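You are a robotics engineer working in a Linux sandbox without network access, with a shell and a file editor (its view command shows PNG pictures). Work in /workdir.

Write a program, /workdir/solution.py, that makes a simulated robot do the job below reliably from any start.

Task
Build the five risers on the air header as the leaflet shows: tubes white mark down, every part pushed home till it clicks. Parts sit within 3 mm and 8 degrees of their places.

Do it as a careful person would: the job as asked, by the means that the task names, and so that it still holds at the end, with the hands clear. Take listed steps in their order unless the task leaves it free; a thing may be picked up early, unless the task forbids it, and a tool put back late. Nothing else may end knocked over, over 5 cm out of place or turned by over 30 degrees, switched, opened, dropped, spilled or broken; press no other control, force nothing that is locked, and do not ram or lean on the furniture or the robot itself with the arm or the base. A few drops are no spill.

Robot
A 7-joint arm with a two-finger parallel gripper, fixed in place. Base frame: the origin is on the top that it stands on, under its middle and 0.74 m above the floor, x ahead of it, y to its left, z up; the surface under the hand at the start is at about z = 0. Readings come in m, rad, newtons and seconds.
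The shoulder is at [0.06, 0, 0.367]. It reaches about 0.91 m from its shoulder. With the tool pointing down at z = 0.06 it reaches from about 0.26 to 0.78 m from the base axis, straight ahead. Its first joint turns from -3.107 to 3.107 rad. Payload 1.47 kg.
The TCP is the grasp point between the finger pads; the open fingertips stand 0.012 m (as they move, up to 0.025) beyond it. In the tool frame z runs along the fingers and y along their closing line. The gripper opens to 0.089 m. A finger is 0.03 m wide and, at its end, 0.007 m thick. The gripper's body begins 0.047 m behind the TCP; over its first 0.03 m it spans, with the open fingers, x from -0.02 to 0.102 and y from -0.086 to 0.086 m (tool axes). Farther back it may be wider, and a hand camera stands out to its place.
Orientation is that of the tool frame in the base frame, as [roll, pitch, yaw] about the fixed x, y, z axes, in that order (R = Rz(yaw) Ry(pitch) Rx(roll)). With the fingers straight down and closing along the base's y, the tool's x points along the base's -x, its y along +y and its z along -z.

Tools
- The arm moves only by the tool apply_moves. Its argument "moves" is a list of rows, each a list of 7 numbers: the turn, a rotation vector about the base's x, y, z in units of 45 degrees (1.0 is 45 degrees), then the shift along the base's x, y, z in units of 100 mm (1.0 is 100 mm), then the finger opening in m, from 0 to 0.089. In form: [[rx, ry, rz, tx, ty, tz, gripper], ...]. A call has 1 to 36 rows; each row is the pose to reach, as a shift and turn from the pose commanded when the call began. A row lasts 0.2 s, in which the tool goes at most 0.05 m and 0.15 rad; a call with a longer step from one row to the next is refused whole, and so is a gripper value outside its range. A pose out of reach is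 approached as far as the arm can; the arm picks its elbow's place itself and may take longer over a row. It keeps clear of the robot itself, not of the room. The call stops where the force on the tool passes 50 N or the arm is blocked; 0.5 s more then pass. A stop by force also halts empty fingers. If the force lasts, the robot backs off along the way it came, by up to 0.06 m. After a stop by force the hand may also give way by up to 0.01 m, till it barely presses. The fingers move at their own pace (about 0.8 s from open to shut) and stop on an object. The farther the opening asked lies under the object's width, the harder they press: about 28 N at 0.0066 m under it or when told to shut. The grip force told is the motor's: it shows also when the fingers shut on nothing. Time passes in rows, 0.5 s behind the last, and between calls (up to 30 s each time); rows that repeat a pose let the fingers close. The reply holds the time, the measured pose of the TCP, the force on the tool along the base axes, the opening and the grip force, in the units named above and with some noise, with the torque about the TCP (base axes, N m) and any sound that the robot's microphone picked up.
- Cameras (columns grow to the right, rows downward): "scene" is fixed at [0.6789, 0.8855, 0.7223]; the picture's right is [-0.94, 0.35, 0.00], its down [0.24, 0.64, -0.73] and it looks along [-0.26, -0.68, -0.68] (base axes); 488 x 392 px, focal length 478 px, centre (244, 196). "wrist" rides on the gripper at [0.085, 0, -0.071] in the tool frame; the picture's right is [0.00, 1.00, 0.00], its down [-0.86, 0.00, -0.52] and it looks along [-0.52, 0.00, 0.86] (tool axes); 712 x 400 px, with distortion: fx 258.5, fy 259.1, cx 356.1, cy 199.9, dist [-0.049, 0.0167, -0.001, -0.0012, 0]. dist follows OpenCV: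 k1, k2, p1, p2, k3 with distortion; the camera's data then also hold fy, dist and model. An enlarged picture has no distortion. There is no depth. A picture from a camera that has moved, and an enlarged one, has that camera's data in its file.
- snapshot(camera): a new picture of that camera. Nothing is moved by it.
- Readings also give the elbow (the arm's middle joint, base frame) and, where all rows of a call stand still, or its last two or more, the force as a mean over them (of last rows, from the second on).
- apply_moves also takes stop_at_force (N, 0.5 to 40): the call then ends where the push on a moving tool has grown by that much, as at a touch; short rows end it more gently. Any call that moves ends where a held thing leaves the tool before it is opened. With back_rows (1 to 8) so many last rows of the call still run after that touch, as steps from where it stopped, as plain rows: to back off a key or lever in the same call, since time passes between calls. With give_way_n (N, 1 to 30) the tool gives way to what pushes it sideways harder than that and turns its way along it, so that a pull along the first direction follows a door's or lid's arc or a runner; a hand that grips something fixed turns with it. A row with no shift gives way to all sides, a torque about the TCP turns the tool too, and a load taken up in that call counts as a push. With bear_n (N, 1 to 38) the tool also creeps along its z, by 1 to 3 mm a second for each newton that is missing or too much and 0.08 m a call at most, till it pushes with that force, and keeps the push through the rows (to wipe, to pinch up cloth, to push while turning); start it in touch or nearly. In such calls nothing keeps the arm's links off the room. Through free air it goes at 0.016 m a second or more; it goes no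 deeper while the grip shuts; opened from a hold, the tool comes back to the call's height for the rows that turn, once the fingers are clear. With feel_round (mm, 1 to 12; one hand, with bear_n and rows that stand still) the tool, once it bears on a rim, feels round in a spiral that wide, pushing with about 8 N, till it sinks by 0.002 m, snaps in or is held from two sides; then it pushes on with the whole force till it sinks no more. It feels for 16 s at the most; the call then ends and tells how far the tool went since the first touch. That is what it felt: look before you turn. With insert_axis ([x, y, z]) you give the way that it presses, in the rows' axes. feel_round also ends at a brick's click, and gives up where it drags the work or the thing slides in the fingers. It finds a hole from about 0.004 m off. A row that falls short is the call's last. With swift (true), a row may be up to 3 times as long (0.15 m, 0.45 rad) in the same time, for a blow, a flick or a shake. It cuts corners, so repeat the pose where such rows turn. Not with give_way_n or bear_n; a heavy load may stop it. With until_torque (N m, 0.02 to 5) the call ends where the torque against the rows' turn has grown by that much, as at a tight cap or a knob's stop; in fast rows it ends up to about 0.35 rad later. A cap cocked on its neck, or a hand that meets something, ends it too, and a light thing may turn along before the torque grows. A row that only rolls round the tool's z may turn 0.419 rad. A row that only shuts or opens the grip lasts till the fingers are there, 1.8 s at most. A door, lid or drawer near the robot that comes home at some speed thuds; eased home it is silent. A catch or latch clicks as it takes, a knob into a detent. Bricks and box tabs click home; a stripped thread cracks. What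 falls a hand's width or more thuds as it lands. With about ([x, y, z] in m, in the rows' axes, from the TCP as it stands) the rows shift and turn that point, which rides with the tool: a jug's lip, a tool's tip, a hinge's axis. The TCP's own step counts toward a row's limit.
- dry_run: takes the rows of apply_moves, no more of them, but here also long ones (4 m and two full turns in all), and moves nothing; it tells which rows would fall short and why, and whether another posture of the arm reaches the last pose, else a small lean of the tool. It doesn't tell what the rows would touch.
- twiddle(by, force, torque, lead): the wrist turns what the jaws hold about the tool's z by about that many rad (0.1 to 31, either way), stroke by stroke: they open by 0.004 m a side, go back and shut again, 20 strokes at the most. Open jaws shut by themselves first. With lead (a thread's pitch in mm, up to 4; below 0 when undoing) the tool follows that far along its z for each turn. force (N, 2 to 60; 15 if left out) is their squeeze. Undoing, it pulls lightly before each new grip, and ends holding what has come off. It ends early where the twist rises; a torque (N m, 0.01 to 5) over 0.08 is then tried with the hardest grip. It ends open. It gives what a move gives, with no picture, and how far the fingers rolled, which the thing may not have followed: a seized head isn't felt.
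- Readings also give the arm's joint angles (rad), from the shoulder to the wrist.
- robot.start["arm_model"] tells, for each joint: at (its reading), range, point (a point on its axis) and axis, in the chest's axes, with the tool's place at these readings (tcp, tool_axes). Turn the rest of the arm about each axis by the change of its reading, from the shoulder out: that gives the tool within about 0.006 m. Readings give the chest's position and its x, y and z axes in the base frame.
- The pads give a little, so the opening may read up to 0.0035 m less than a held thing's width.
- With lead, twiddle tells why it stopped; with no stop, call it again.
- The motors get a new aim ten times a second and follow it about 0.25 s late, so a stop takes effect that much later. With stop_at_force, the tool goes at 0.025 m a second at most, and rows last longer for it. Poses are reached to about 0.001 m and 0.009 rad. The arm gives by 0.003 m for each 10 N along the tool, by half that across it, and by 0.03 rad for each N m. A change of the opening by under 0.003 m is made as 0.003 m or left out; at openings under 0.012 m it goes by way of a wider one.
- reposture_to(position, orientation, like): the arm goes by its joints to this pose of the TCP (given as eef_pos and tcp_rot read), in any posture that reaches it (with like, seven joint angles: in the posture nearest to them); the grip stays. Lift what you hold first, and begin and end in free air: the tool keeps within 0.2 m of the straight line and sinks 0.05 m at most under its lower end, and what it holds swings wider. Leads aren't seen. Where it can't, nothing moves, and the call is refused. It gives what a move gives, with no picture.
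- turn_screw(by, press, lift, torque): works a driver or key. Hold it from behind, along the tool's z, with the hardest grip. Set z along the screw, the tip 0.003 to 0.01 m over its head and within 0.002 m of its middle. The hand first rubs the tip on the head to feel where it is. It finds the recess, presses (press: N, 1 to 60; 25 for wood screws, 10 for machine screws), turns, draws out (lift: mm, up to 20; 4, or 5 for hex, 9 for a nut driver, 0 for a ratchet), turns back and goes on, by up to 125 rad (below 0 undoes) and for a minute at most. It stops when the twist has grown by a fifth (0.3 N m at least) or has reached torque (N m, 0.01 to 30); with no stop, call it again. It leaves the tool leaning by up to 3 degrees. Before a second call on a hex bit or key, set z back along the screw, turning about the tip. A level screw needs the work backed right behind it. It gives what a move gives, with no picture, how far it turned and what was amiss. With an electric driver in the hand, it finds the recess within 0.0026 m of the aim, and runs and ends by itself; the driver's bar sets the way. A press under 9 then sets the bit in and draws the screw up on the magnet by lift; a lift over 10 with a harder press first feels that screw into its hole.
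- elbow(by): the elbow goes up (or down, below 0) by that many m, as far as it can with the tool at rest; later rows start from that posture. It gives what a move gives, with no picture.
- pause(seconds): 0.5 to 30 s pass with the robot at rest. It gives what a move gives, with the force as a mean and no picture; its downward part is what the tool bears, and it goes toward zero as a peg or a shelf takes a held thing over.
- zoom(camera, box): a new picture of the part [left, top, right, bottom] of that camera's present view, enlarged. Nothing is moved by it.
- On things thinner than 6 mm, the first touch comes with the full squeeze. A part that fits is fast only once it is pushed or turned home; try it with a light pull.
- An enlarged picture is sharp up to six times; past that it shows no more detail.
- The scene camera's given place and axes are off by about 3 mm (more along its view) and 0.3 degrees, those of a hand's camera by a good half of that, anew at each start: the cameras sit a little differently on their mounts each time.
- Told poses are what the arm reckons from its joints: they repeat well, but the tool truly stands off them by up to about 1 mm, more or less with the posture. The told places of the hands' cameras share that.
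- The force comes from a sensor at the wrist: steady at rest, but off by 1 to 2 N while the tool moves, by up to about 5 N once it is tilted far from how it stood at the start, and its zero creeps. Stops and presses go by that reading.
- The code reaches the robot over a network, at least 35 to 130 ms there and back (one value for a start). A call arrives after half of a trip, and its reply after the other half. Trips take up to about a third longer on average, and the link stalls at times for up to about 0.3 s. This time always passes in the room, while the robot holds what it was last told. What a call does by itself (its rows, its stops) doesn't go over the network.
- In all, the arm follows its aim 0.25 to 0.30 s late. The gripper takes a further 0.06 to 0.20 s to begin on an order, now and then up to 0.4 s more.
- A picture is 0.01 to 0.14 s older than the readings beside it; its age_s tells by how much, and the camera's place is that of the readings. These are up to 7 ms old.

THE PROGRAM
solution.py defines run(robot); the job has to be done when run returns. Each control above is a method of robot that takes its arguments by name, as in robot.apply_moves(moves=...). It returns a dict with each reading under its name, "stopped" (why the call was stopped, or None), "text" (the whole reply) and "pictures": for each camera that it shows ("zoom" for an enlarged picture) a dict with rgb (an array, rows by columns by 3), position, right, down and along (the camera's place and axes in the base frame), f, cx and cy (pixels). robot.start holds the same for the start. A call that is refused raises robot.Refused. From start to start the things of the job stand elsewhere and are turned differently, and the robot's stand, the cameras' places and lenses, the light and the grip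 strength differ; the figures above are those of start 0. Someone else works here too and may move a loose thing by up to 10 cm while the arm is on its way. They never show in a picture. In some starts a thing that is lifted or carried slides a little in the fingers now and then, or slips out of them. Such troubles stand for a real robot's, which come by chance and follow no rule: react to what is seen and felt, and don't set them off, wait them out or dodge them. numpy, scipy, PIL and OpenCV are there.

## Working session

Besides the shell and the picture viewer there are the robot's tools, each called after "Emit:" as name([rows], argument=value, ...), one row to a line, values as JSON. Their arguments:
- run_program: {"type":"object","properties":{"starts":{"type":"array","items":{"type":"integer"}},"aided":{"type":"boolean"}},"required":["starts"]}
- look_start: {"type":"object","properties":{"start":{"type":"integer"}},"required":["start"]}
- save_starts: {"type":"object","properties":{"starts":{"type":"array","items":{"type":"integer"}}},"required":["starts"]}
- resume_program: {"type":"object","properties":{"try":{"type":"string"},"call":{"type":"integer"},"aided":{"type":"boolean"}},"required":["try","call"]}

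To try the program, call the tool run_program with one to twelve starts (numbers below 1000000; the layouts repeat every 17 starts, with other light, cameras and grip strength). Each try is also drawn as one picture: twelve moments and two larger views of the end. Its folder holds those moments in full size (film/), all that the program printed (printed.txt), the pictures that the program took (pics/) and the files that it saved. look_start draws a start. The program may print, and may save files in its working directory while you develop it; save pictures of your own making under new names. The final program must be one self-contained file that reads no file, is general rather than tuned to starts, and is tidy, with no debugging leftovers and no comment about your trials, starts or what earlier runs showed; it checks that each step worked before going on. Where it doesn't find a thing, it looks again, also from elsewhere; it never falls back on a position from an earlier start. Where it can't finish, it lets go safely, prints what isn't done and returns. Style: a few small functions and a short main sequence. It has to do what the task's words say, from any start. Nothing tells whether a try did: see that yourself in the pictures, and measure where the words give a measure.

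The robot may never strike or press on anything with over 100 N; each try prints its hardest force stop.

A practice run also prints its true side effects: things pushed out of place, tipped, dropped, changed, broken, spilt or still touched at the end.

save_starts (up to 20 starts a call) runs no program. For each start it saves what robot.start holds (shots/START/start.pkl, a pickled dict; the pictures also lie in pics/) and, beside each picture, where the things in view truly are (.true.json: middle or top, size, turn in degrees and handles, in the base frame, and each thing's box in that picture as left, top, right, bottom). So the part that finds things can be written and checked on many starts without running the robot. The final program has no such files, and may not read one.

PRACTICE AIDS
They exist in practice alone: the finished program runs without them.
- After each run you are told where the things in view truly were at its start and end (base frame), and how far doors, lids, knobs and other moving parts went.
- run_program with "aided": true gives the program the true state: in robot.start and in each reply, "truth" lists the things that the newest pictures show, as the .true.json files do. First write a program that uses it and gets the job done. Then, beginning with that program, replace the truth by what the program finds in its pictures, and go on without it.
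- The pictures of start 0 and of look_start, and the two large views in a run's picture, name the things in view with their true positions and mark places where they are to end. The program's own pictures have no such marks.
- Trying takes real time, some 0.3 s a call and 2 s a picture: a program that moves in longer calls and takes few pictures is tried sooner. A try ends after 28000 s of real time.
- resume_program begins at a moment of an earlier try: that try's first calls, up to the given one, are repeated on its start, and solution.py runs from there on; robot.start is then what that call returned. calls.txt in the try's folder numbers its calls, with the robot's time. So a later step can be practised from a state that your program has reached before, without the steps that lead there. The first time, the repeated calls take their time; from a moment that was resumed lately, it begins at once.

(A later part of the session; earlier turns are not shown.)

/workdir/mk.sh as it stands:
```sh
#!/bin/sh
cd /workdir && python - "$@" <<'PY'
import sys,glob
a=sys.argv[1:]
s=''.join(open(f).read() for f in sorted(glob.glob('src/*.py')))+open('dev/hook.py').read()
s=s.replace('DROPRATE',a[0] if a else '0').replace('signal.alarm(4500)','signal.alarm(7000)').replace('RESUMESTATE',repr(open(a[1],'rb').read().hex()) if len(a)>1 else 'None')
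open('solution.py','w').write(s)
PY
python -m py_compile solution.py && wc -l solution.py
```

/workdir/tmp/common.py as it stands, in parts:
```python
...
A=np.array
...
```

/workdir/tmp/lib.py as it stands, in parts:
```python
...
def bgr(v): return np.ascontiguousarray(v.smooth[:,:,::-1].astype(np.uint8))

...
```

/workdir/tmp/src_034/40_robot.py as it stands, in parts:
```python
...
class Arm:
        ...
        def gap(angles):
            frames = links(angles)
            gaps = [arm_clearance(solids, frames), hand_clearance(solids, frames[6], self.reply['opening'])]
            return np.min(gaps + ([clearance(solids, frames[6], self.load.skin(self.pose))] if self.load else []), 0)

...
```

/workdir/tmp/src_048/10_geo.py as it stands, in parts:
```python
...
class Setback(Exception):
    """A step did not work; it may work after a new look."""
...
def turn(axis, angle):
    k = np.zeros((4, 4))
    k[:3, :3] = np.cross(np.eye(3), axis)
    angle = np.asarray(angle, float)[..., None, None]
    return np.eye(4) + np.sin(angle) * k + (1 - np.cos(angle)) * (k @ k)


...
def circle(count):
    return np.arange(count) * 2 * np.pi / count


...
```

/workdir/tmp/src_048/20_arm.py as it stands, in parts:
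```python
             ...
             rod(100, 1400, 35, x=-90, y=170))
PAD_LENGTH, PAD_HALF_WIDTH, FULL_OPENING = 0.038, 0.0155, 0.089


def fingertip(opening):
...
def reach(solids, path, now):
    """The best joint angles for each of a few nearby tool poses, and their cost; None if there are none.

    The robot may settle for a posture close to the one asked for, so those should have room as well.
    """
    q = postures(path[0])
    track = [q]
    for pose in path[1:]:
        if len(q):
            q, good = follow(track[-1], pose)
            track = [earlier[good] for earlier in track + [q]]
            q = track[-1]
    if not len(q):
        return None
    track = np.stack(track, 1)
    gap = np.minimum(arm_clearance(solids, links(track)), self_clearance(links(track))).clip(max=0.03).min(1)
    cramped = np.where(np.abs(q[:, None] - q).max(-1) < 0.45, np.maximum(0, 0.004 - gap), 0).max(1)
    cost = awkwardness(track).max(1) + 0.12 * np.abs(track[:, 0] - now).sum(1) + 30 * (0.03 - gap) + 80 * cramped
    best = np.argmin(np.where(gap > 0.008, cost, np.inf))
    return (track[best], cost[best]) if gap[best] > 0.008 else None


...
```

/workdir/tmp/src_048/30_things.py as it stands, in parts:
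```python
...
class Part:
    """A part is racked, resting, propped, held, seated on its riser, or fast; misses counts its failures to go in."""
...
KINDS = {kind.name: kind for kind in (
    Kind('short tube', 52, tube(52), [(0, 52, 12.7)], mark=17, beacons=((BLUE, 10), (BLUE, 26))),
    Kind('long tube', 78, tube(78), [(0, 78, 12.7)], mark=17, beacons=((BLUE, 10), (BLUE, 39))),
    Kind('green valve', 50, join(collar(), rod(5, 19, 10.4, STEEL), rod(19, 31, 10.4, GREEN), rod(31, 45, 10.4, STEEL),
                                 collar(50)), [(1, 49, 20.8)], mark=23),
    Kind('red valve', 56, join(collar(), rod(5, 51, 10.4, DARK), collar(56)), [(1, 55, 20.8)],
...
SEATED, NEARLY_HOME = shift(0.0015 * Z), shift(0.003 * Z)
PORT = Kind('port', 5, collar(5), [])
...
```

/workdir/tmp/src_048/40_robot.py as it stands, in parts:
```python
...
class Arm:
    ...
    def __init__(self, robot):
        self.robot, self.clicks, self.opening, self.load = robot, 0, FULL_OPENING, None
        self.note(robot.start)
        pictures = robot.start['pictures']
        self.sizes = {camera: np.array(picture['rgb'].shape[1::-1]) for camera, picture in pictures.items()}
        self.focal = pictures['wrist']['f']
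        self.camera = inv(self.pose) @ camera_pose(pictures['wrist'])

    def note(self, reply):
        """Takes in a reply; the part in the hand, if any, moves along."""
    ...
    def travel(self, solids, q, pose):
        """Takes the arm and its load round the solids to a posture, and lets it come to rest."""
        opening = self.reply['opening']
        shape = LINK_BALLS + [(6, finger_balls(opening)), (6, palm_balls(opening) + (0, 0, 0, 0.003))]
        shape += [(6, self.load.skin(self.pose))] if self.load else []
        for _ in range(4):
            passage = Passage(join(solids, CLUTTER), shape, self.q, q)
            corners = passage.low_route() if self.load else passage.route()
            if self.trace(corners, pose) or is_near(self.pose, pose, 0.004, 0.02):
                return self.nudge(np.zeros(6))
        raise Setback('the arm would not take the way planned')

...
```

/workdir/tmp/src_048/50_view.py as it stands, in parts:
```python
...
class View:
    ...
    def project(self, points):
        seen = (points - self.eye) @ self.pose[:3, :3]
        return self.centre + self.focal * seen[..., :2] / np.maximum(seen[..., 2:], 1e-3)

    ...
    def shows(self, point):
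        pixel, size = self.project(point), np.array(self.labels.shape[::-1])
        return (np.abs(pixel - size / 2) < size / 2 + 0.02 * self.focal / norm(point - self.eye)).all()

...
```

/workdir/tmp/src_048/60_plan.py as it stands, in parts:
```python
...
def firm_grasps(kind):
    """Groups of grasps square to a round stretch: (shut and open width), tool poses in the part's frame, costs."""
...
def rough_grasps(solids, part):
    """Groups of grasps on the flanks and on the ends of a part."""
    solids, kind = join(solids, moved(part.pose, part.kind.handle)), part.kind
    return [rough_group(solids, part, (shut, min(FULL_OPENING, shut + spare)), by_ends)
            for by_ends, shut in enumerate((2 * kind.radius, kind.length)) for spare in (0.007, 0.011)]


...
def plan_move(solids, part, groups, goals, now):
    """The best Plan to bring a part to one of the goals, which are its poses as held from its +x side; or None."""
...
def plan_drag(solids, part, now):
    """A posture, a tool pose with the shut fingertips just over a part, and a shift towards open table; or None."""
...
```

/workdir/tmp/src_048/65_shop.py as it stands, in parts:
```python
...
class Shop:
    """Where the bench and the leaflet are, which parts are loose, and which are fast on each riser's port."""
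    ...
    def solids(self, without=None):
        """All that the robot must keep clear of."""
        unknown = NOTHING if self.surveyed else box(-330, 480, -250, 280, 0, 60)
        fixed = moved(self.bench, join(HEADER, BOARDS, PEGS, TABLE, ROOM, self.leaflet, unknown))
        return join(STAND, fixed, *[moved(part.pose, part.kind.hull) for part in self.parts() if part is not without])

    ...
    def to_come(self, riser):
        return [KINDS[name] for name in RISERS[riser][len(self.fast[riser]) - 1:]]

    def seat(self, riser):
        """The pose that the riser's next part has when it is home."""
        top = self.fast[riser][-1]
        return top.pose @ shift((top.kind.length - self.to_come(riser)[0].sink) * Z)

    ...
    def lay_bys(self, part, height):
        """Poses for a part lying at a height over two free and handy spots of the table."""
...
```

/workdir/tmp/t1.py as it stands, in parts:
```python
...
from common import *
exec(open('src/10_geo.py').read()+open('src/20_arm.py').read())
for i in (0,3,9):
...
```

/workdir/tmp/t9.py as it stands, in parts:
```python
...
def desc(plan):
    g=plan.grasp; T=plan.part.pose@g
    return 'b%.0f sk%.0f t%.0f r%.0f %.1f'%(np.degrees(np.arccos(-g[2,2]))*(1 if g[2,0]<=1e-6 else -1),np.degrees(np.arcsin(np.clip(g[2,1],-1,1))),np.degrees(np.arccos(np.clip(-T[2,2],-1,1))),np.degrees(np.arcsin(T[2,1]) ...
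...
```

```bash
cd /workdir && python - <<'E'
import re
p='src/20_arm.py'; s=open(p).read()
s=s.replace("""PAD_LENGTH, PAD_HALF_WIDTH, FULL_OPENING = 0.038, 0.0155, 0.089
""","""PAD_LENGTH, PAD_HALF_WIDTH, FULL_OPENING = 0.038, 0.0155, 0.089
SHUNNED = collections.deque(maxlen=4)  # the postures that the robot last declined to go to
""")
s=s.replace("""    cramped = np.where(""","""    for posture in SHUNNED:
        gap[(np.abs(track - posture).max(-1) < 0.4).any(1)] = 0
    cramped = np.where(""")
open(p,'w').write(s)
p='src/40_robot.py'; s=open(p).read()
s=s.replace("""        raise Setback('the arm would not take the way planned')""","""        SHUNNED.append(q)
        raise Setback('the arm would not take the way planned')""")
s=s.replace("""        self.note(robot.start)
""","""        self.note(robot.start)
        SHUNNED.clear()
""")
open(p,'w').write(s)
E
diff -r src tmp/src_048; ls runs/049_start5012/s*.pkl | head -30; sed -n 1,60p tmp/t9.py; grep -h "TRACE FAILED" runs/04[0-8]_*/log.txt | awk '{$1="";$2="";print}' | sort | uniq -c | sort -rn | head -20
```

```text
diff -r src/20_arm.py tmp/src_048/20_arm.py
18d17
< SHUNNED = collections.deque(maxlen=4)  # the postures that the robot last declined to go to
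158,159d156
<     for posture in SHUNNED:
<         gap[(np.abs(track - posture).max(-1) < 0.4).any(1)] = 0
diff -r src/40_robot.py tmp/src_048/40_robot.py
9d8
<         SHUNNED.clear()
80d78
<         SHUNNED.append(q)
runs/049_start5012/s076.pkl
runs/049_start5012/s077.pkl
runs/049_start5012/s093.pkl
runs/049_start5012/s125.pkl
runs/049_start5012/s153.pkl
runs/049_start5012/s184.pkl
runs/049_start5012/s218.pkl
runs/049_start5012/s249.pkl
runs/049_start5012/s281.pkl
runs/049_start5012/s287.pkl
runs/049_start5012/s288.pkl
runs/049_start5012/s289.pkl
runs/049_start5012/s290.pkl
runs/049_start5012/s291.pkl
runs/049_start5012/s346.pkl
runs/049_start5012/s379.pkl
runs/049_start5012/s437.pkl
runs/049_start5012/s488.pkl
runs/049_start5012/s522.pkl
runs/049_start5012/s564.pkl
runs/049_start5012/s598.pkl
runs/049_start5012/s631.pkl
runs/049_start5012/s664.pkl
runs/049_start5012/s699.pkl
runs/049_start5012/s715.pkl
runs/049_start5012/s743.pkl
runs/049_start5012/s784.pkl
runs/049_start5012/s804.pkl
runs/049_start5012/s833.pkl
runs/049_start5012/s867.pkl
from lib import *
cal=pickle.load(open('tmp/cal.pkl','rb')); PP=pickle.load(open('tmp/parts.pkl','rb'))
LEAF=pickle.load(open('tmp/leaf.pkl','rb'))
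def shop_of(i):
    B,C=cal[i]; shop=Shop(B,B@LEAF[i]); shop.surveyed=True
    shop.loose+=[Part(KINDS[k],settled(KINDS[k],p,B)) for k,p in PP[i]]
    return shop
def desc(plan):
    g=plan.grasp; T=plan.part.pose@g
    return 'b%.0f sk%.0f t%.0f r%.0f %.1f'%(np.degrees(np.arccos(-g[2,2]))*(1 if g[2,0]<=1e-6 else -1),np.degrees(np.arcsin(np.clip(g[2,1],-1,1))),np.degrees(np.arccos(np.clip(-T[2,2],-1,1))),np.degrees(np.arcsin(T[2,1])),plan.cost)
class A_: pass
def aside(shop,part,q):
    for h in (0.0015,0.009,0.017):
        plan=plan_move(shop.solids(part),part,firm_grasps(part.kind)+rough_grasps(shop.solids(part),part),shop.lay_bys(part,h),q)
        if plan:
            d=desc(plan)+' j%.0f'%(plan.jaws[1]*1000); part.pose=shift(-h*Z)@plan.place@inv(plan.grasp); return d+' h%.0f'%(h*1000)
def job(i):
    shop=shop_of(i); q=A(start(i)['joint angles']); out='%d:'%i; t=time.time(); arm=A_(); arm.q=q
    for _ in range(10):
        parts=shut_in(arm,shop)
        if not parts: break
        parts=parts+[o for o in shop.loose if o not in parts and o.distance(parts[0])<.07]
        for p in parts:
            if (d:=aside(shop,p,q)): out+=' (shut %s %s)'%(p.kind.name,d); break
        else: out+=' **shut NONE**'; break
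    while shop.unfinished():
        r=min(shop.unfinished(),key=lambda r:shop.seat(r)[2,3]+shop.to_come(r)[0].length)
        kind=shop.to_come(r)[0]; seat=shop.seat(r); plan=None; goals=NEARLY_HOME@seat@turn(Z,circle(24))
        for part in sorted([p for p in shop.loose if p.kind is kind],key=Part(kind,seat).distance):
            plan=plan_move(shop.solids(part),part,firm_grasps(kind),goals,q)
            if plan: break
        if plan:
            if plan.cost>6: out+=' %s %s;'%(kind.name[:3],desc(plan))
        elif (d:=aside(shop,part,q)):
            out+=' [%s %s'%(kind.name[:3],d); p2=plan_move(shop.solids(part),part,firm_grasps(kind),goals,q)
            out+='->%s]'%('%.1f'%p2.cost if p2 else '**NONE**')
        else: out+=' **%s NONE r%.2f t%.0f b%s**'%(kind.name,np.linalg.norm((part.middle-SHOULDER)[:2]),np.degrees(np.arccos(part.pose[2,2])),(apply(inv(shop.bench),part.middle[None])[0]*1000).round())
        part.pose=seat
        if len(kind.handle):
            for ang in (-3,-1.5,1.5):
                part.pose=seat@turn(Z,-ang)
                if not plan_twist(shop.solids(part),part,ang,q): out+=' notwist P%d %.1f'%(r+1,ang)
            part.pose=seat
        shop.fasten(r)
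    return out+' %.0fs'%(time.time()-t)
if __name__=='__main__':
    from multiprocessing import Pool
    S=[int(a) for a in sys.argv[1:]] or range(17)
    with Pool(2) as pool:
        for r in pool.imap(job,S): print(r,flush=True)
      3   TRACE FAILED at [-1.501 0.878 1.436 2.744 1.454 -0.661 -2.044] goal [-1.585 1.211 1.431 2.876 1.759 -1.159 -2.265] 2 None
      1   TRACE FAILED at [-1.501 0.878 1.436 2.744 1.454 -0.661 -2.044] goal [-1.585 1.211 1.431 2.876 1.759 -1.159 -2.265] 3 None
      1   TRACE FAILED at [-0.661 0.386 1.389 2.782 0.827 0.351 -1.847] goal [-0.678 0.667 1.258 2.731 2.241 -0.632 -1.681] 4 None
```

```bash
cd /workdir && cat tmp/lib.py | head -30; cat > tmp/t31.py <<'E'
from lib import *
from t9 import desc
def load(f):
    S=pickle.load(open(f,'rb')); shop=Shop(S['bench'],S['bench']); shop.leaflet=S['leaflet']; shop.surveyed=True
    ALL=dict(KINDS,port=PORT)
    shop.loose=[Part(KINDS[n],p,s) for n,p,s in S['loose']]; shop.fast=[[Part(ALL[n],p,'fast') for n,p in r] for r in S['fast']]
    return shop,S['q']
np.set_printoptions(precision=2,suppress=True,linewidth=200)
shop,q=load('runs/049_start5012/s287.pkl')
kind=shop.to_come(0)[0]; seat=shop.seat(0); goals=NEARLY_HOME@seat@turn(Z,circle(24))
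part=[p for p in shop.loose if p.kind is kind][0]; print(kind.name,part.middle)
for i in range(6):
    t=time.time(); plan=plan_move(shop.solids(part),part,firm_grasps(kind),goals,q)
    if not plan: print('none'); break
    print(desc(plan),plan.pick_q,'%.1fs'%(time.time()-t)); SHUNNED.append(plan.pick_q)
E
export OMP_NUM_THREADS=1 OPENBLAS_NUM_THREADS=1; python tmp/t31.py; sed -n 228,262p runs/049_start5012/log.txt | cut -c1-200; grep -n -A1 "== P1 green" runs/049_start5012/log.txt | cut -c1-200
```

```text
import sys,time,glob; sys.path.insert(0,'/workdir/tmp')
from common import *
import common
tbench=common.bench
for _f in sorted(glob.glob('/workdir/src/*.py')): exec(compile(open(_f).read(),_f,'exec'))
def true_bench(i): c,R=tbench(i); return frame(c,R)
def draw(view,solids,img=None,col=(0,255,0),k=1):
    img=np.ascontiguousarray(view.smooth[:,:,::-1].astype(np.uint8)) if img is None else img
    for P in hull_points(solids):
        if ((P-view.eye)@view.pose[:3,2]).min()<.01: continue
        u=(view.project(P)+.5)*k-.5
        if np.abs(u).max()<1e4: cv2.polylines(img,[cv2.convexHull((u*16).astype(np.int32))],True,col,1,cv2.LINE_AA,4)
    return img
PAL=A([(90,130,160),(255,80,0),(0,0,255),(0,200,0),(0,230,255),(0,0,0),(255,255,255),(160,160,160),(200,0,200)],np.uint8)
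def load(f,camera=None):
    p=pickle.load(open(f,'rb')); p['rgb']=cv2.imdecode(p['png'],1)
    v=View(p,p['view'] if camera is None else p['tool']@camera); v.tag=p['tag']; v.tool=p['tool']; v.raw=p; v.opening=p['opening']; v.explain(moved(v.tool,hand_shape(v.opening)),0); return v
def views(i,tag,camera=None):
    out=[]
    for f in sorted(glob.glob(f'/workdir/survey/{i}/v*.pkl')):
        if pickle.load(open(f,'rb'))['tag'].startswith(tag): out.append(load(f,camera))
    return out
def first(i): return pickle.load(open(f'/workdir/survey/{i}/first.pkl','rb'))
def bgr(v): return np.ascontiguousarray(v.smooth[:,:,::-1].astype(np.uint8))

def show(view,rods,half=None,k=None,span=1,size=300,centre=None,others=NOTHING):
    c=rods['pose'][:,:3,3].mean(0) if centre is None else centre; z=(c-view.eye)@view.pose[:3,2]; half=half or .04
    u=view.project(c); k=size/2/(half*view.focal/z)
    M=A([[k,0,size/2-k*u[0]],[0,k,size/2-k*u[1]]]); im=cv2.warpAffine(bgr(view),M,(size,size),flags=cv2.INTER_CUBIC)
    P,W,o,w,tr=edges(view,rods,span*MM,others); w=tr
green valve [ 0.13 -0.21  0.02]
b-90 sk0 t0 r-0 8.8 [-2.45  0.99  1.5   2.88  1.67 -1.    2.27] 0.6s
b-90 sk0 t0 r-0 9.5 [ 0.69 -0.99 -1.64  2.88  1.67 -1.    2.27] 0.6s
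none
 270 291 SETBACK in add_part the arm would not take the way planned
 270 291 == P5 white valve
 270 291   go for white valve at [198.  -91.3  10.1] b-75 sk0 t15 r-0 cost 9.3 jaws [20.8 30.8]
 276 302   look v075 resting white valve [-0.2  0.2  0. ][-0.1  0.2 -0. ] share 0.65
 277 303     take_hold t=412 [211.  -74.6  30.8] F [-0.7, 0.5, -0.4] T [-0.05, -0.1, -0.04] o 0.0308 
 278 304     take_hold t=413 [211.6 -73.7  30.7] F [-0.22, 0.26, -0.35] T [-0.03, -0.02, -0.02] o 0.0207 
 278 304   held, opening 0.0207
 289 315   look v076 held white valve [ 0.2  0.1 -0.1][ 0.  -0.3  0.1] share 0.68
 290 316   look v077 fast short tube [-0.1 -0.1 -0. ][ 0. -0. -0.] share 0.69
 291 317     insert t=431 [ 359.5 -207.1   95.8] F [-1.0, -0.2, -0.2] T [0.02, -0.04, -0.11] o 0.0207 
 293 318     insert t=433 [ 359.5 -207.9   77.6] F [-0.5, -0.4, -0.2] T [0.02, -0.02, -0.03] o 0.0207 
 293 318   in direct [ 0.1 -0.2  0.2] F [-0.5, -0.4, -0.2]
 294 319     let_go t=434 [ 359.5 -207.9   77.5] F [-0.68, -0.31, 0.12] T [0.02, -0.03, -0.07] o 0.0304 
 295 320     let_go t=437 [ 330.3 -258.1   91.9] F [-0.9, -0.6, 0.1] T [0.03, -0.03, -0.07] o 0.0304 
 295 321   look v078 seated white valve [ 0.2 -0.4 -0.5][ 0.  -0.1  0.2] share 0.61
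 295 321   twist -51
 296 321   go for white valve at [ 370.  -190.2   97.9] b0 sk0 t0 r0 cost 0.4 jaws [20.8 30.8]
 299 328   look v079 seated white valve [ 0.1 -0.4 -0.3][-0.1 -0.1  0.5] share 0.62
 301 329     take_hold t=450 [ 369.7 -190.7  137.1] F [0.0, 0.1, -0.2] T [0.01, 0.0, -0.01] o 0.0304 
 301 330     take_hold t=451 [ 369.6 -190.6  137.1] F [-0.13, 0.09, -0.13] T [0.01, -0.04, -0.01] o 0.0207 
 302 330   held, opening 0.0207
 304 332     let_go t=454 [ 369.9 -190.8  137.1] F [-0.66, -0.04, -0.34] T [0.03, -0.12, -0.01] o 0.0308 
 305 333     let_go t=457 [ 370.2 -190.7  196.8] F [-0.5, 0.1, -0.5] T [-0.01, -0.07, -0.01] o 0.0308 
 305 334   look v080 seated white valve [ 0.5 -0.1 -0. ][-0.2 -0.4 -0.4] share 0.62
 305 334   twisted to 0.7
 309 339     press t=467 [ 369.5 -189.3  147.5] F [-0.3, 0.2, 0.4] T [-0.01, -0.05, -0.01] o 0.0 ["stopped in row 27: the force on the tool changed by as much as was asked; the commanded pose now lies
 310 340     bear_down t=468 [ 369.  -189.1  147.2] F [-0.01, 0.04, 7.17] T [-0.03, -0.1, -0.01] o 0.0 
 312 341     bear_down t=470 [ 368.  -187.4  147.2] F [0.96, -1.82, 12.26] T [-0.07, -0.09, -0.02] o 0.0 
 313 342     bear_down t=471 [ 367.5 -187.8  147. ] F [1.01, -0.98, 20.25] T [-0.07, -0.19, -0.01] o 0.0 
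 314 343     bear_down t=473 [ 366.6 -187.1  146.7] F [-0.31, -1.92, 26.02] T [-0.16, -0.1, -0.02] o 0.0 
 316 344     bear_down t=474 [ 367.3 -187.6  145.8] F [0.89, -1.89, 30.68] T [-0.13, -0.14, -0.02] o 0.0 ['heard: snap']
 317 345     bear_down t=476 [ 369.4 -189.2  147.1] F [-0.5, -0.1, -0.7] T [0.03, -0.06, -0.01] o 0.0 
 317 345   pressed from z 147.5 peak 31 click
 317 346 == P3 end cap
 318 346   go for end cap at [ 254.3 -249.5   20.2] b75 sk0 t15 r0 cost 4.5 jaws [20.8 30.8]
114: 258 281 == P1 green valve
115- 258 281   go for green valve at [ 125.1 -210.5   20.1] b-90 sk0 t0 r-0 cost 9.9 jaws [20.8 30.8]
--
137: 262 287 == P1 green valve
138- 263 287   go for green valve at [ 125.1 -210.5   20.1] b-90 sk0 t0 r-0 cost 8.8 jaws [20.8 30.8]
--
160: 264 288 == P1 green valve
161- 265 288   go for green valve at [ 125.1 -210.5   20.1] b-90 sk0 t0 r-0 cost 8.8 jaws [20.8 30.8]
--
183: 266 289 == P1 green valve
184- 266 289   go for green valve at [ 125.1 -210.5   20.1] b-90 sk0 t0 r-0 cost 8.8 jaws [20.8 30.8]
--
206: 268 290 == P1 green valve
207- 268 290   go for green valve at [ 125.1 -210.5   20.1] b-90 sk0 t0 r-0 cost 8.8 jaws [20.8 30.8]
--
361: 489 522 == P1 green valve
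362- 489 522   go for green valve at [ 125.1 -210.5   20.1] b-90 sk0 t0 r-0 cost 9.6 jaws [20.8 30.8]
```

```bash
cd /workdir && python - <<'E'
p='src/20_arm.py'; s=open(p).read()
s=s.replace("gap[(np.abs(track - posture).max(-1) < 0.4).any(1)] = 0","gap[(np.abs(track - posture)[..., 3:].max(-1) < 0.4).any(1)] = 0")
s=s.replace("SHUNNED = collections.deque(maxlen=4)  # the postures that the robot last declined to go to","SHUNNED = collections.deque(maxlen=4)  # postures that the robot declined; plans avoid their elbow and wrist angles")
open(p,'w').write(s)
E
cat >> tmp/t31.py <<'E'
for rep in range(4):
  for h in (0.0015,0.009,0.017):
    t=time.time(); plan=plan_move(shop.solids(part),part,firm_grasps(kind)+rough_grasps(shop.solids(part),part),shop.lay_bys(part,h),q)
    if plan: print('aside',h,desc(plan),plan.jaws,plan.pick_q,'%.1fs'%(time.time()-t)); break
  else: print('aside none', plan_drag(shop.solids(part),part,q) is not None)
E
export OMP_NUM_THREADS=1 OPENBLAS_NUM_THREADS=1; python tmp/t31.py; awk 'length>120' src/*.py
```

```text
green valve [ 0.13 -0.21  0.02]
b-90 sk0 t0 r-0 8.8 [-2.45  0.99  1.5   2.88  1.67 -1.    2.27] 0.8s
none
aside 0.0015 b-120 sk0 t33 r15 4.1 (np.float64(0.020800000000000003), np.float64(0.0308)) [-0.36  0.81 -1.26  2.52  1.08  1.37  2.41] 3.2s
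aside 0.0015 b-120 sk0 t33 r15 4.1 (np.float64(0.020800000000000003), np.float64(0.0308)) [-0.36  0.81 -1.26  2.52  1.08  1.37  2.41] 3.9s
aside 0.0015 b-120 sk0 t33 r15 4.1 (np.float64(0.020800000000000003), np.float64(0.0308)) [-0.36  0.81 -1.26  2.52  1.08  1.37  2.41] 3.4s
aside 0.0015 b-120 sk0 t33 r15 4.1 (np.float64(0.020800000000000003), np.float64(0.0308)) [-0.36  0.81 -1.26  2.52  1.08  1.37  2.41] 3.3s
```

```bash
cd /workdir && ./mk.sh 0
```

```text
1985 solution.py
```

Emit:
run_program(starts=[5012])

```text
start 5012: the program ran to its end; ended at 1482 s after 1019 calls; force stops 0; side effects: none; picture: runs/050_start5012/film.png
truly, at the start (base frame, m): short blue tube middle [0.812, -0.161, 0.031], turned -180.0 degrees; green-banded check valve middle [0.125, -0.211, 0.02], turned 161.0 degrees; short blue tube middle [0.772, -0.161, 0.031], turned -180.0 degrees; push-in gauge middle [0.228, -0.402, 0.022], turned 133.0 degrees; long blue tube middle [0.812, -0.251, 0.044], turned -180.0 degrees; red-handled valve middle [0.3, -0.11, 0.012], turned 38.0 degrees; short blue tube middle [0.732, -0.161, 0.031], turned -180.0 degrees; push-in coupler middle [0.444, -0.117, 0.01], turned -85.0 degrees; yellow dust plug middle [0.35, -0.101, 0.01], turned -87.0 degrees; long blue tube middle [0.772, -0.251, 0.044], turned -180.0 degrees; black end cap middle [0.254, -0.25, 0.02], turned -59.0 degrees; long blue tube middle [0.732, -0.251, 0.044], turned -180.0 degrees; red-handled valve middle [0.093, -0.314, 0.01], turned 71.0 degrees; short blue tube middle [0.812, -0.206, 0.031], turned -180.0 degrees; push-in coupler middle [0.436, -0.236, 0.012], turned 55.0 degrees; yellow dust plug middle [0.525, -0.106, 0.01], turned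 137.0 degrees
truly, at the end (base frame, m): short blue tube middle [0.58, -0.19, 0.164], turned -174.0 degrees; green-banded check valve middle [0.65, -0.19, 0.097], turned 14.0 degrees; short blue tube middle [0.65, -0.19, 0.132], turned 179.0 degrees; push-in gauge middle [0.65, -0.19, 0.164], turned 169.0 degrees; long blue tube middle [0.58, -0.19, 0.075], turned 168.0 degrees; red-handled valve middle [0.44, -0.183, 0.126], turned 179.0 degrees; push-in coupler middle [0.58, -0.19, 0.204], turned 29.0 degrees; yellow dust plug middle [0.58, -0.19, 0.236], turned 27.0 degrees; long blue tube middle [0.51, -0.19, 0.075], turned -177.0 degrees; black end cap middle [0.51, -0.19, 0.111], turned -35.0 degrees; long blue tube middle [0.44, -0.19, 0.075], turned 10.0 degrees; red-handled valve middle [0.58, -0.183, 0.126], turned -179.0 degrees; push-in coupler middle [0.44, -0.19, 0.204], turned -65.0 degrees; yellow dust plug middle [0.44, -0.19, 0.236], turned 37.0 degrees; short blue tube middle [0.37, -0.19, 0.132], turned 26.0 degrees; white flow valve middle [0.37, -0.184, 0.097], turned 179.0 degrees
setback: the arm would not take the way planned
setback: the part slipped out of the fingers
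setback: the part slipped out of the fingers
```

```bash
cd /workdir && grep -c REFUSED runs/050_start5012/log.txt; grep -n "SETBACK\|move aside\|green valve\|END" runs/050_start5012/log.txt | cut -c1-190; python tmp/sum.py 050 | cut -c1-400
```

```text
19
3:  59  76   detect v022-v041 ['green valve', 'gauge', 'red valve'] 13 s
4:  59  76   found white valve [198 -91  10] t90; green valve [ 125 -211   20] t90; red valve [  91 -320   10] t90; silencer [ 363 -298   10] t95; red valve [ 305 -107   10] t90; gauge [ 228
6:  66  77   move aside ['coupler']
144: 315 328 == P1 green valve
145: 316 328   go for green valve at [ 124.7 -210.6   20.4] b-90 sk0 t0 r-0 cost 9.9 jaws [20.8 30.8]
169: 323 337 SETBACK in add_part the arm would not take the way planned
170: 323 337 == P1 green valve
171: 324 337   move aside ['green valve']
172: 326 337   go for green valve at [ 124.7 -210.6   20.4] b-120 sk0 t33 r15 cost 3.9 jaws [20.8 30.8]
173: 333 346   look v081 resting green valve [-0.2 -0.6 -0.2][-0.   0.  -0.3] share 0.57
178: 360 362 search ['green valve']
180: 385 387   detect v082-v093 ['green valve', 'end cap'] 4 s
181: 385 387   found green valve [571 -38  10] t90; end cap [ 247 -199   20] t90
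182: 387 387 == P1 green valve
183: 388 387   go for green valve at [571.4 -38.1  10.4] b75 sk0 t15 r0 cost 3.9 jaws [20.8 30.8]
184: 394 393   look v094 resting green valve [ 0.1 -0.1 -0.2][0.2 0.3 0.2] share 0.58
188: 410 404   look v095 held green valve [-0.4  0.1  0.4][-0.  -0.3  0.1] share 0.50
196: 439 411   look v097 seated green valve [ 0.3 -0.4 -0.2][ 0.2  0.2 -0. ] share 0.64
311: 656 612   look v120 fast green valve [-0.3  0.2 -0.1][-0. -0. -0.] share 0.60
331: 690 640 SETBACK in add_part the part slipped out of the fingers
403: 861 783 SETBACK in add_part the part slipped out of the fingers
510:1085 999 END [0, 0, 0, 0, 0] sim 1479
##### runs/050_start5012
  59  76 search []
  66  77   move aside ['coupler']
  89  94 search ['coupler']
 108 120   sight v051 known resting end cap [ 254.2 -249.6   20.4] share 0.12
 315 328 == P1 green valve
 320 335   REFUSED stand_off from [-2.01  0.21  1.43  2.72  1.44 -0.53  1.47] to [-2.25  0.63  1.48  2.8   1.56 -0.79  1.85] [ 179.3 -270.5  125. ] it found no way there; nothing moved
 321 336   REFUSED stand_off from [-2.13  0.39  1.46  2.76  1.52 -0.64  1.66] to [-2.35  0.82  1.49  2.84  1.62 -0.9   2.06] [ 150.1 -231.9  107.4] it found no way there; nothing moved
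 321 336   REFUSED stand_off from [-2.13  0.39  1.46  2.76  1.52 -0.64  1.66] to [-2.25  0.63  1.48  2.8   1.56 -0.79  1.85] [ 179.3 -270.5  125. ] it found no way there; nothing moved
 321 336   REFUSED stand_off from [-2.13  0.39  1.46  2.76  1.52 -0.64  1.66] to [-2.2   0.54  1.48  2.78  1.53 -0.74  1.75] [ 197.9 -287.4  136.8] it found no way there; nothing moved
 321 336   REFUSED stand_off from [-2.13  0.39  1.46  2.76  1.52 -0.64  1.66] to [-2.41  0.93  1.5   2.86  1.65 -0.96  2.18] [ 137.7 -207.   101. ] it found no way there; nothing moved
 321 336   REFUSED stand_off from [-2.13  0.39  1.46  2.76  1.52 -0.64  1.66] to [-2.29  0.7   1.48  2.82  1.59 -0.82  1.96] [ 162.9 -251.5  114.4] it found no way there; nothing moved
 321 336   REFUSED stand_off from [-2.13  0.39  1.46  2.76  1.52 -0.64  1.66] to [-2.21  0.54  1.47  2.79  1.55 -0.73  1.81] [ 188.1 -278.9  130.1] it found no way there; nothing moved
 322 337   REFUSED stand_off from [-2.15  0.4   1.45  2.78  1.56 -0.62  1.74] to [-2.33  0.77  1.49  2.83  1.61 -0.87  2.04] [ 152.8 -236.6  108.5] it found no way there; nothing moved
 322 337   REFUSED stand_off from [-2.15  0.4   1.45  2.78  1.56 -0.62  1.74] to [-2.25  0.62  1.48  2.8   1.57 -0.77  1.89] [ 174.7 -265.7  121.6] it found no way there; nothing moved
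 322 337   REFUSED stand_off from [-2.15  0.4   1.45  2.78  1.56 -0.62  1.74] to [-2.21  0.54  1.47  2.79  1.55 -0.73  1.81] [ 188.1 -278.9  130.1] it found no way there; nothing moved
 322 337   REFUSED stand_off from [-2.15  0.4   1.45  2.78  1.56 -0.62  1.74] to [-2.38  0.86  1.49  2.85  1.64 -0.92  2.13] [ 142.6 -218.2  103.1] it found no way there; nothing moved
 322 337   REFUSED stand_off from [-2.15  0.4   1.45  2.78  1.56 -0.62  1.74] to [-2.46  1.    1.5   2.88  1.67 -1.    2.27] [ 131.4 -190.3   98.4] it found no way there; nothing moved
 322 337   REFUSED stand_off from [-2.15  0.4   1.45  2.78  1.56 -0.62  1.74] to [-2.3   0.7   1.48  2.83  1.62 -0.81  2.  ] [ 156.9 -243.8  110.5] it found no way there; nothing moved
 323 337   REFUSED stand_off from [-2.15  0.4   1.45  2.78  1.56 -0.62  1.74] to [-2.23  0.55  1.46  2.8   1.59 -0.72  1.87] [ 177.3 -269.   123. ] it found no way there; nothing moved
 323 337   REFUSED stand_off from [-2.15  0.4   1.45  2.78  1.56 -0.62  1.74] to [-2.46  1.    1.5   2.88  1.67 -1.    2.27] [ 131.4 -190.3   98.4] it found no way there; nothing moved
 323 337   REFUSED stand_off from [-2.15  0.4   1.45  2.78  1.56 -0.62  1.74] to [-2.46  1.    1.5   2.88  1.67 -1.    2.27] [ 131.4 -190.3   98.4] it found no way there; nothing moved
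 323 337   REFUSED stand_off from [-2.15  0.4   1.45  2.78  1.56 -0.62  1.74] to [-2.3   0.7   1.48  2.83  1.62 -0.81  2.  ] [ 156.9 -243.8  110.5] it found no way there; nothing moved
 323 337   REFUSED stand_off from [-2.15  0.4   1.45  2.78  1.56 -0.62  1.74] to [-2.23  0.55  1.46  2.8   1.59 -0.72  1.87] [ 177.3 -269.   123. ] it found no way there; nothing moved
 323 337   REFUSED stand_off from [-2.15  0.4   1.45  2.78  1.56 -0.62  1.74] to [-2.46  1.    1.5   2.88  1.67 -1.    2.27] [ 131.4 -190.3   98.4] it found no way there; nothing moved
 323 337 SETBACK in add_part the arm would not take the way planned
 323 337 == P1 green valve
 324 337   move aside ['green valve']
 360 362 search ['green valve']
 366 370   sight v085 known resting end cap [ 254.2 -249.6   20.4] share 0.04
 385 387   found green valve [571 -38  10] t90; end cap [ 247 -199   20] t90
 493 458 == P4 red valve
 520 483   look v104 fast long tube [-0.  0.  0.][-0. -0. -0.] share 0.22
 675 629 == P1 gauge
 690 640     carry t=934 [ 402.5 -347.    95.4] F [0.0, 0.1, -0.3] T [-0.02, 0.01, -0.04] o 0.0 ['stopped: the held thing left the tool; the commanded pose is now the measured one']
 690 640 SETBACK in add_part the part slipped out of the fingers
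 690 640 search ['gauge']
 712 663   found gauge [ 403 -358   18] t67
 846 770 == P5 silencer
 861 783     carry t=1164 [ 325.2 -233.1   85. ] F [-0.1, 0.6, -0.2] T [-0.07, -0.03, -0.06] o 0.0 ['stopped: the held thing left the tool; the commanded pose is now the measured one']
 861 783 SETBACK in add_part the part slipped out of the fingers
 861 783 search ['silencer']
 882 811   found silencer [ 283 -238   20] t95
 932 852 == P4 coupler
 953 870   look v166 fast short tube [0. 0. 0.][0. 0. 0.] share 0.05
1055 967 == P2 dust plug
1085 999 END [0, 0, 0, 0, 0] sim 1479
felt 4 tracefail 4 peaks 15 32
```

View /workdir/runs/050_start5012/film.png

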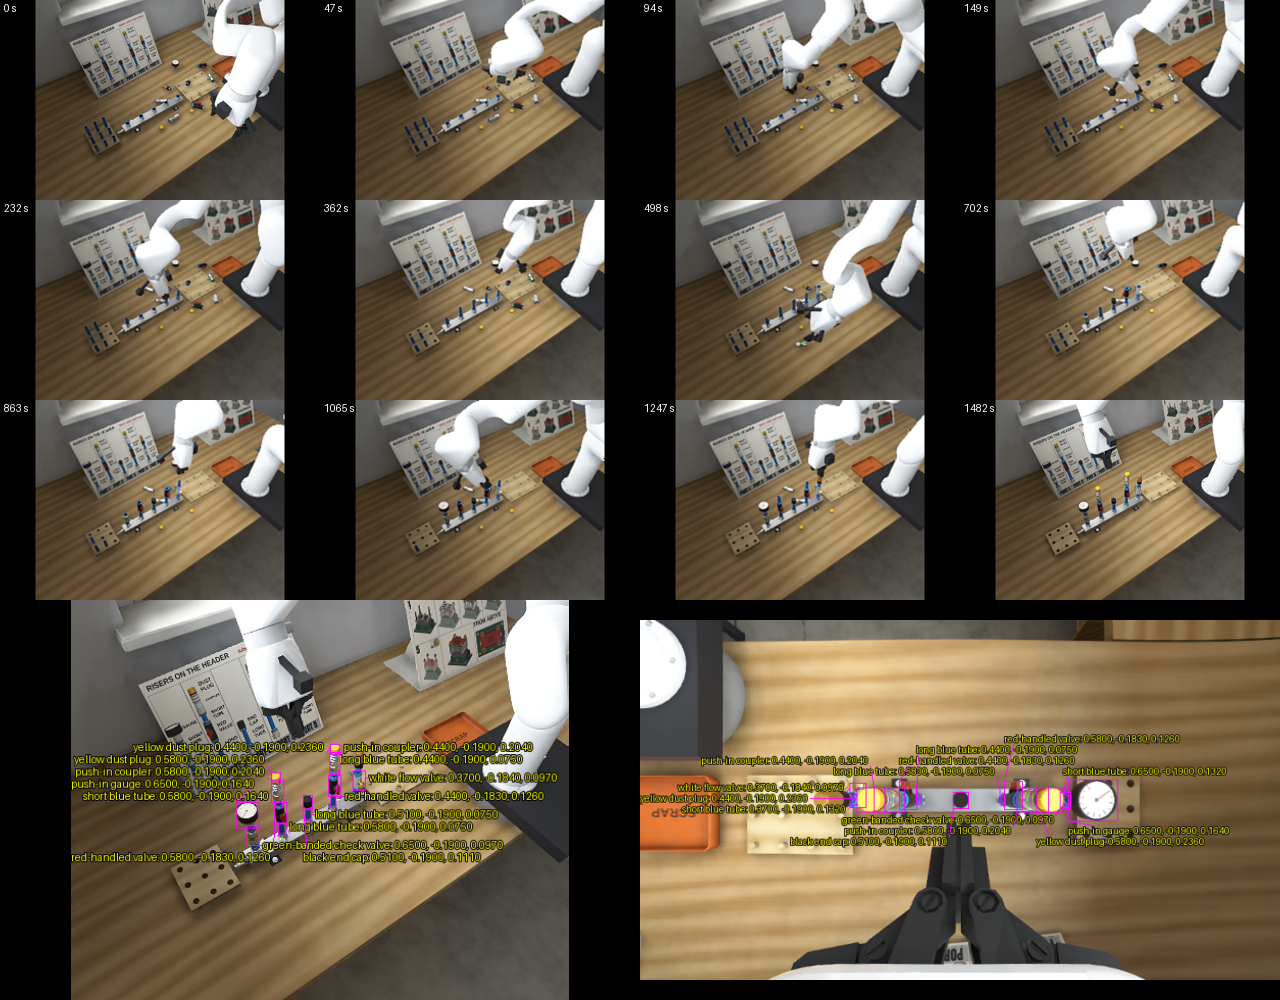

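```bash
cd /workdir && sed -n 144,146p runs/050_start5012/log.txt | cut -c1-200; sed -n 169,181p runs/050_start5012/log.txt | cut -c1-200; cat > tmp/t32.py <<'E'
from lib import *
P=np.array([.254,-.2496,.0204]); Q=np.array([.247,-.199,.02]); tiles=[]
for f in sorted(glob.glob('runs/050_start5012/v0[4-9]*.pkl')):
    v=load(f)
    if v.shows(P) and v.shows(Q):
        c=(P+Q)/2; z=(c-v.eye)@v.pose[:3,2]; u=v.project(c); k=120/(0.06*v.focal/z)
        M=A([[k,0,120-k*u[0]],[0,k,120-k*u[1]]]); im=cv2.warpAffine(bgr(v),M,(240,240))
        for R,col in ((P,(0,255,0)),(Q,(0,0,255))):
            w=M[:,:2]@v.project(R)+M[:,2]; cv2.circle(im,(int(w[0]),int(w[1])),28,col,1)
        cv2.putText(im,f[-8:-4]+' '+v.tag,(3,14),0,.5,(255,255,255),1); tiles.append(im)
print(len(tiles)); tiles=tiles[-15:]; tiles+=[tiles[0]*0]*(-len(tiles)%5)
cv2.imwrite('tmp/cap.png',np.vstack([np.hstack(tiles[i:i+5]) for i in range(0,len(tiles),5)]))
E
export OMP_NUM_THREADS=1 OPENBLAS_NUM_THREADS=1; python tmp/t32.py; ls runs/050_start5012/film
```

```text
 315 328 == P1 green valve
 316 328   go for green valve at [ 124.7 -210.6   20.4] b-90 sk0 t0 r-0 cost 9.9 jaws [20.8 30.8]
 320 335   REFUSED stand_off from [-2.01  0.21  1.43  2.72  1.44 -0.53  1.47] to [-2.25  0.63  1.48  2.8   1.56 -0.79  1.85] [ 179.3 -270.5  125. ] it found no way there; nothing moved
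 323 337 SETBACK in add_part the arm would not take the way planned
 323 337 == P1 green valve
 324 337   move aside ['green valve']
 326 337   go for green valve at [ 124.7 -210.6   20.4] b-120 sk0 t33 r15 cost 3.9 jaws [20.8 30.8]
 333 346   look v081 resting green valve [-0.2 -0.6 -0.2][-0.   0.  -0.3] share 0.57
 334 347     take_hold t=465 [ 112.3 -227.7   42.2] F [-0.6, -0.1, -0.2] T [0.04, -0.09, -0.04] o 0.0308 
 335 348     take_hold t=467 [ 112.7 -228.1   42.2] F [-2.06, 0.32, -0.38] T [0.1, -0.06, 0.02] o 0.0199 
 335 348   held, opening 0.0199
 358 360     lay_down t=491 [552.4 -30.6  34.3] F [-0.4, 0.1, -0.6] T [0.0, -0.05, 0.0] o 0.0199 
 360 362 search ['green valve']
 366 370   sight v085 known resting end cap [ 254.2 -249.6   20.4] share 0.04
 385 387   detect v082-v093 ['green valve', 'end cap'] 4 s
 385 387   found green valve [571 -38  10] t90; end cap [ 247 -199   20] t90
12
00_0s.png
01_47s.png
02_94s.png
03_149s.png
04_232s.png
05_362s.png
06_498s.png
07_702s.png
08_863s.png
09_1065s.png
10_1247s.png
11_1482s.png
```

View /workdir/tmp/cap.png

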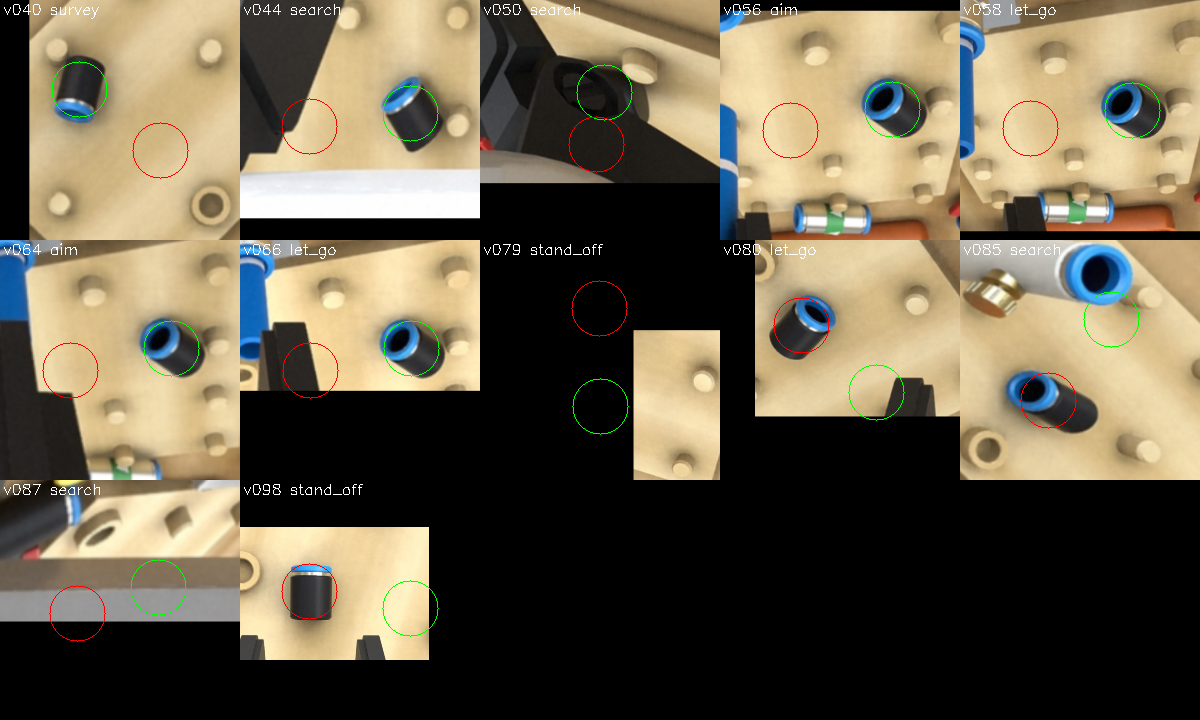

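```bash
cd /workdir && python - <<'E'
import cv2,numpy as np
ims=[cv2.imread('runs/050_start5012/film/'+n) for n in ('03_149s.png','04_232s.png','05_362s.png','06_498s.png')]
print(ims[0].shape); h,w=ims[0].shape[:2]
t=[cv2.resize(i[int(.25*h):int(.55*h),int(.5*w):int(.85*w)],(600,412),interpolation=cv2.INTER_CUBIC) for i in ims]
cv2.imwrite('tmp/cap2.png',np.vstack([np.hstack(t[:2]),np.hstack(t[2:])]))
E
sed -n 325,352p runs/050_start5012/calls.txt | cut -c1-170
```

```text
(400, 640, 3)
325 432.2 s apply_moves
326 433.9 s apply_moves
327 434.9 s apply_moves
328 436.7 s apply_moves
329 438.1 s reposture_to
330 439.4 s reposture_to
331 440.8 s reposture_to
332 442.2 s reposture_to
333 443.6 s reposture_to
334 445.0 s reposture_to
335 446.0 s reposture_to
336 447.2 s reposture_to
337 451.2 s apply_moves
338 452.7 s reposture_to
339 454.1 s reposture_to
340 455.5 s reposture_to
341 456.9 s reposture_to
342 458.2 s reposture_to
343 460.4 s reposture_to
344 461.9 s apply_moves
345 462.0 s zoom
346 465.2 s apply_moves
347 466.6 s apply_moves
348 470.6 s apply_moves
349 472.5 s reposture_to
350 473.9 s reposture_to
351 475.0 s reposture_to
352 476.1 s reposture_to
```

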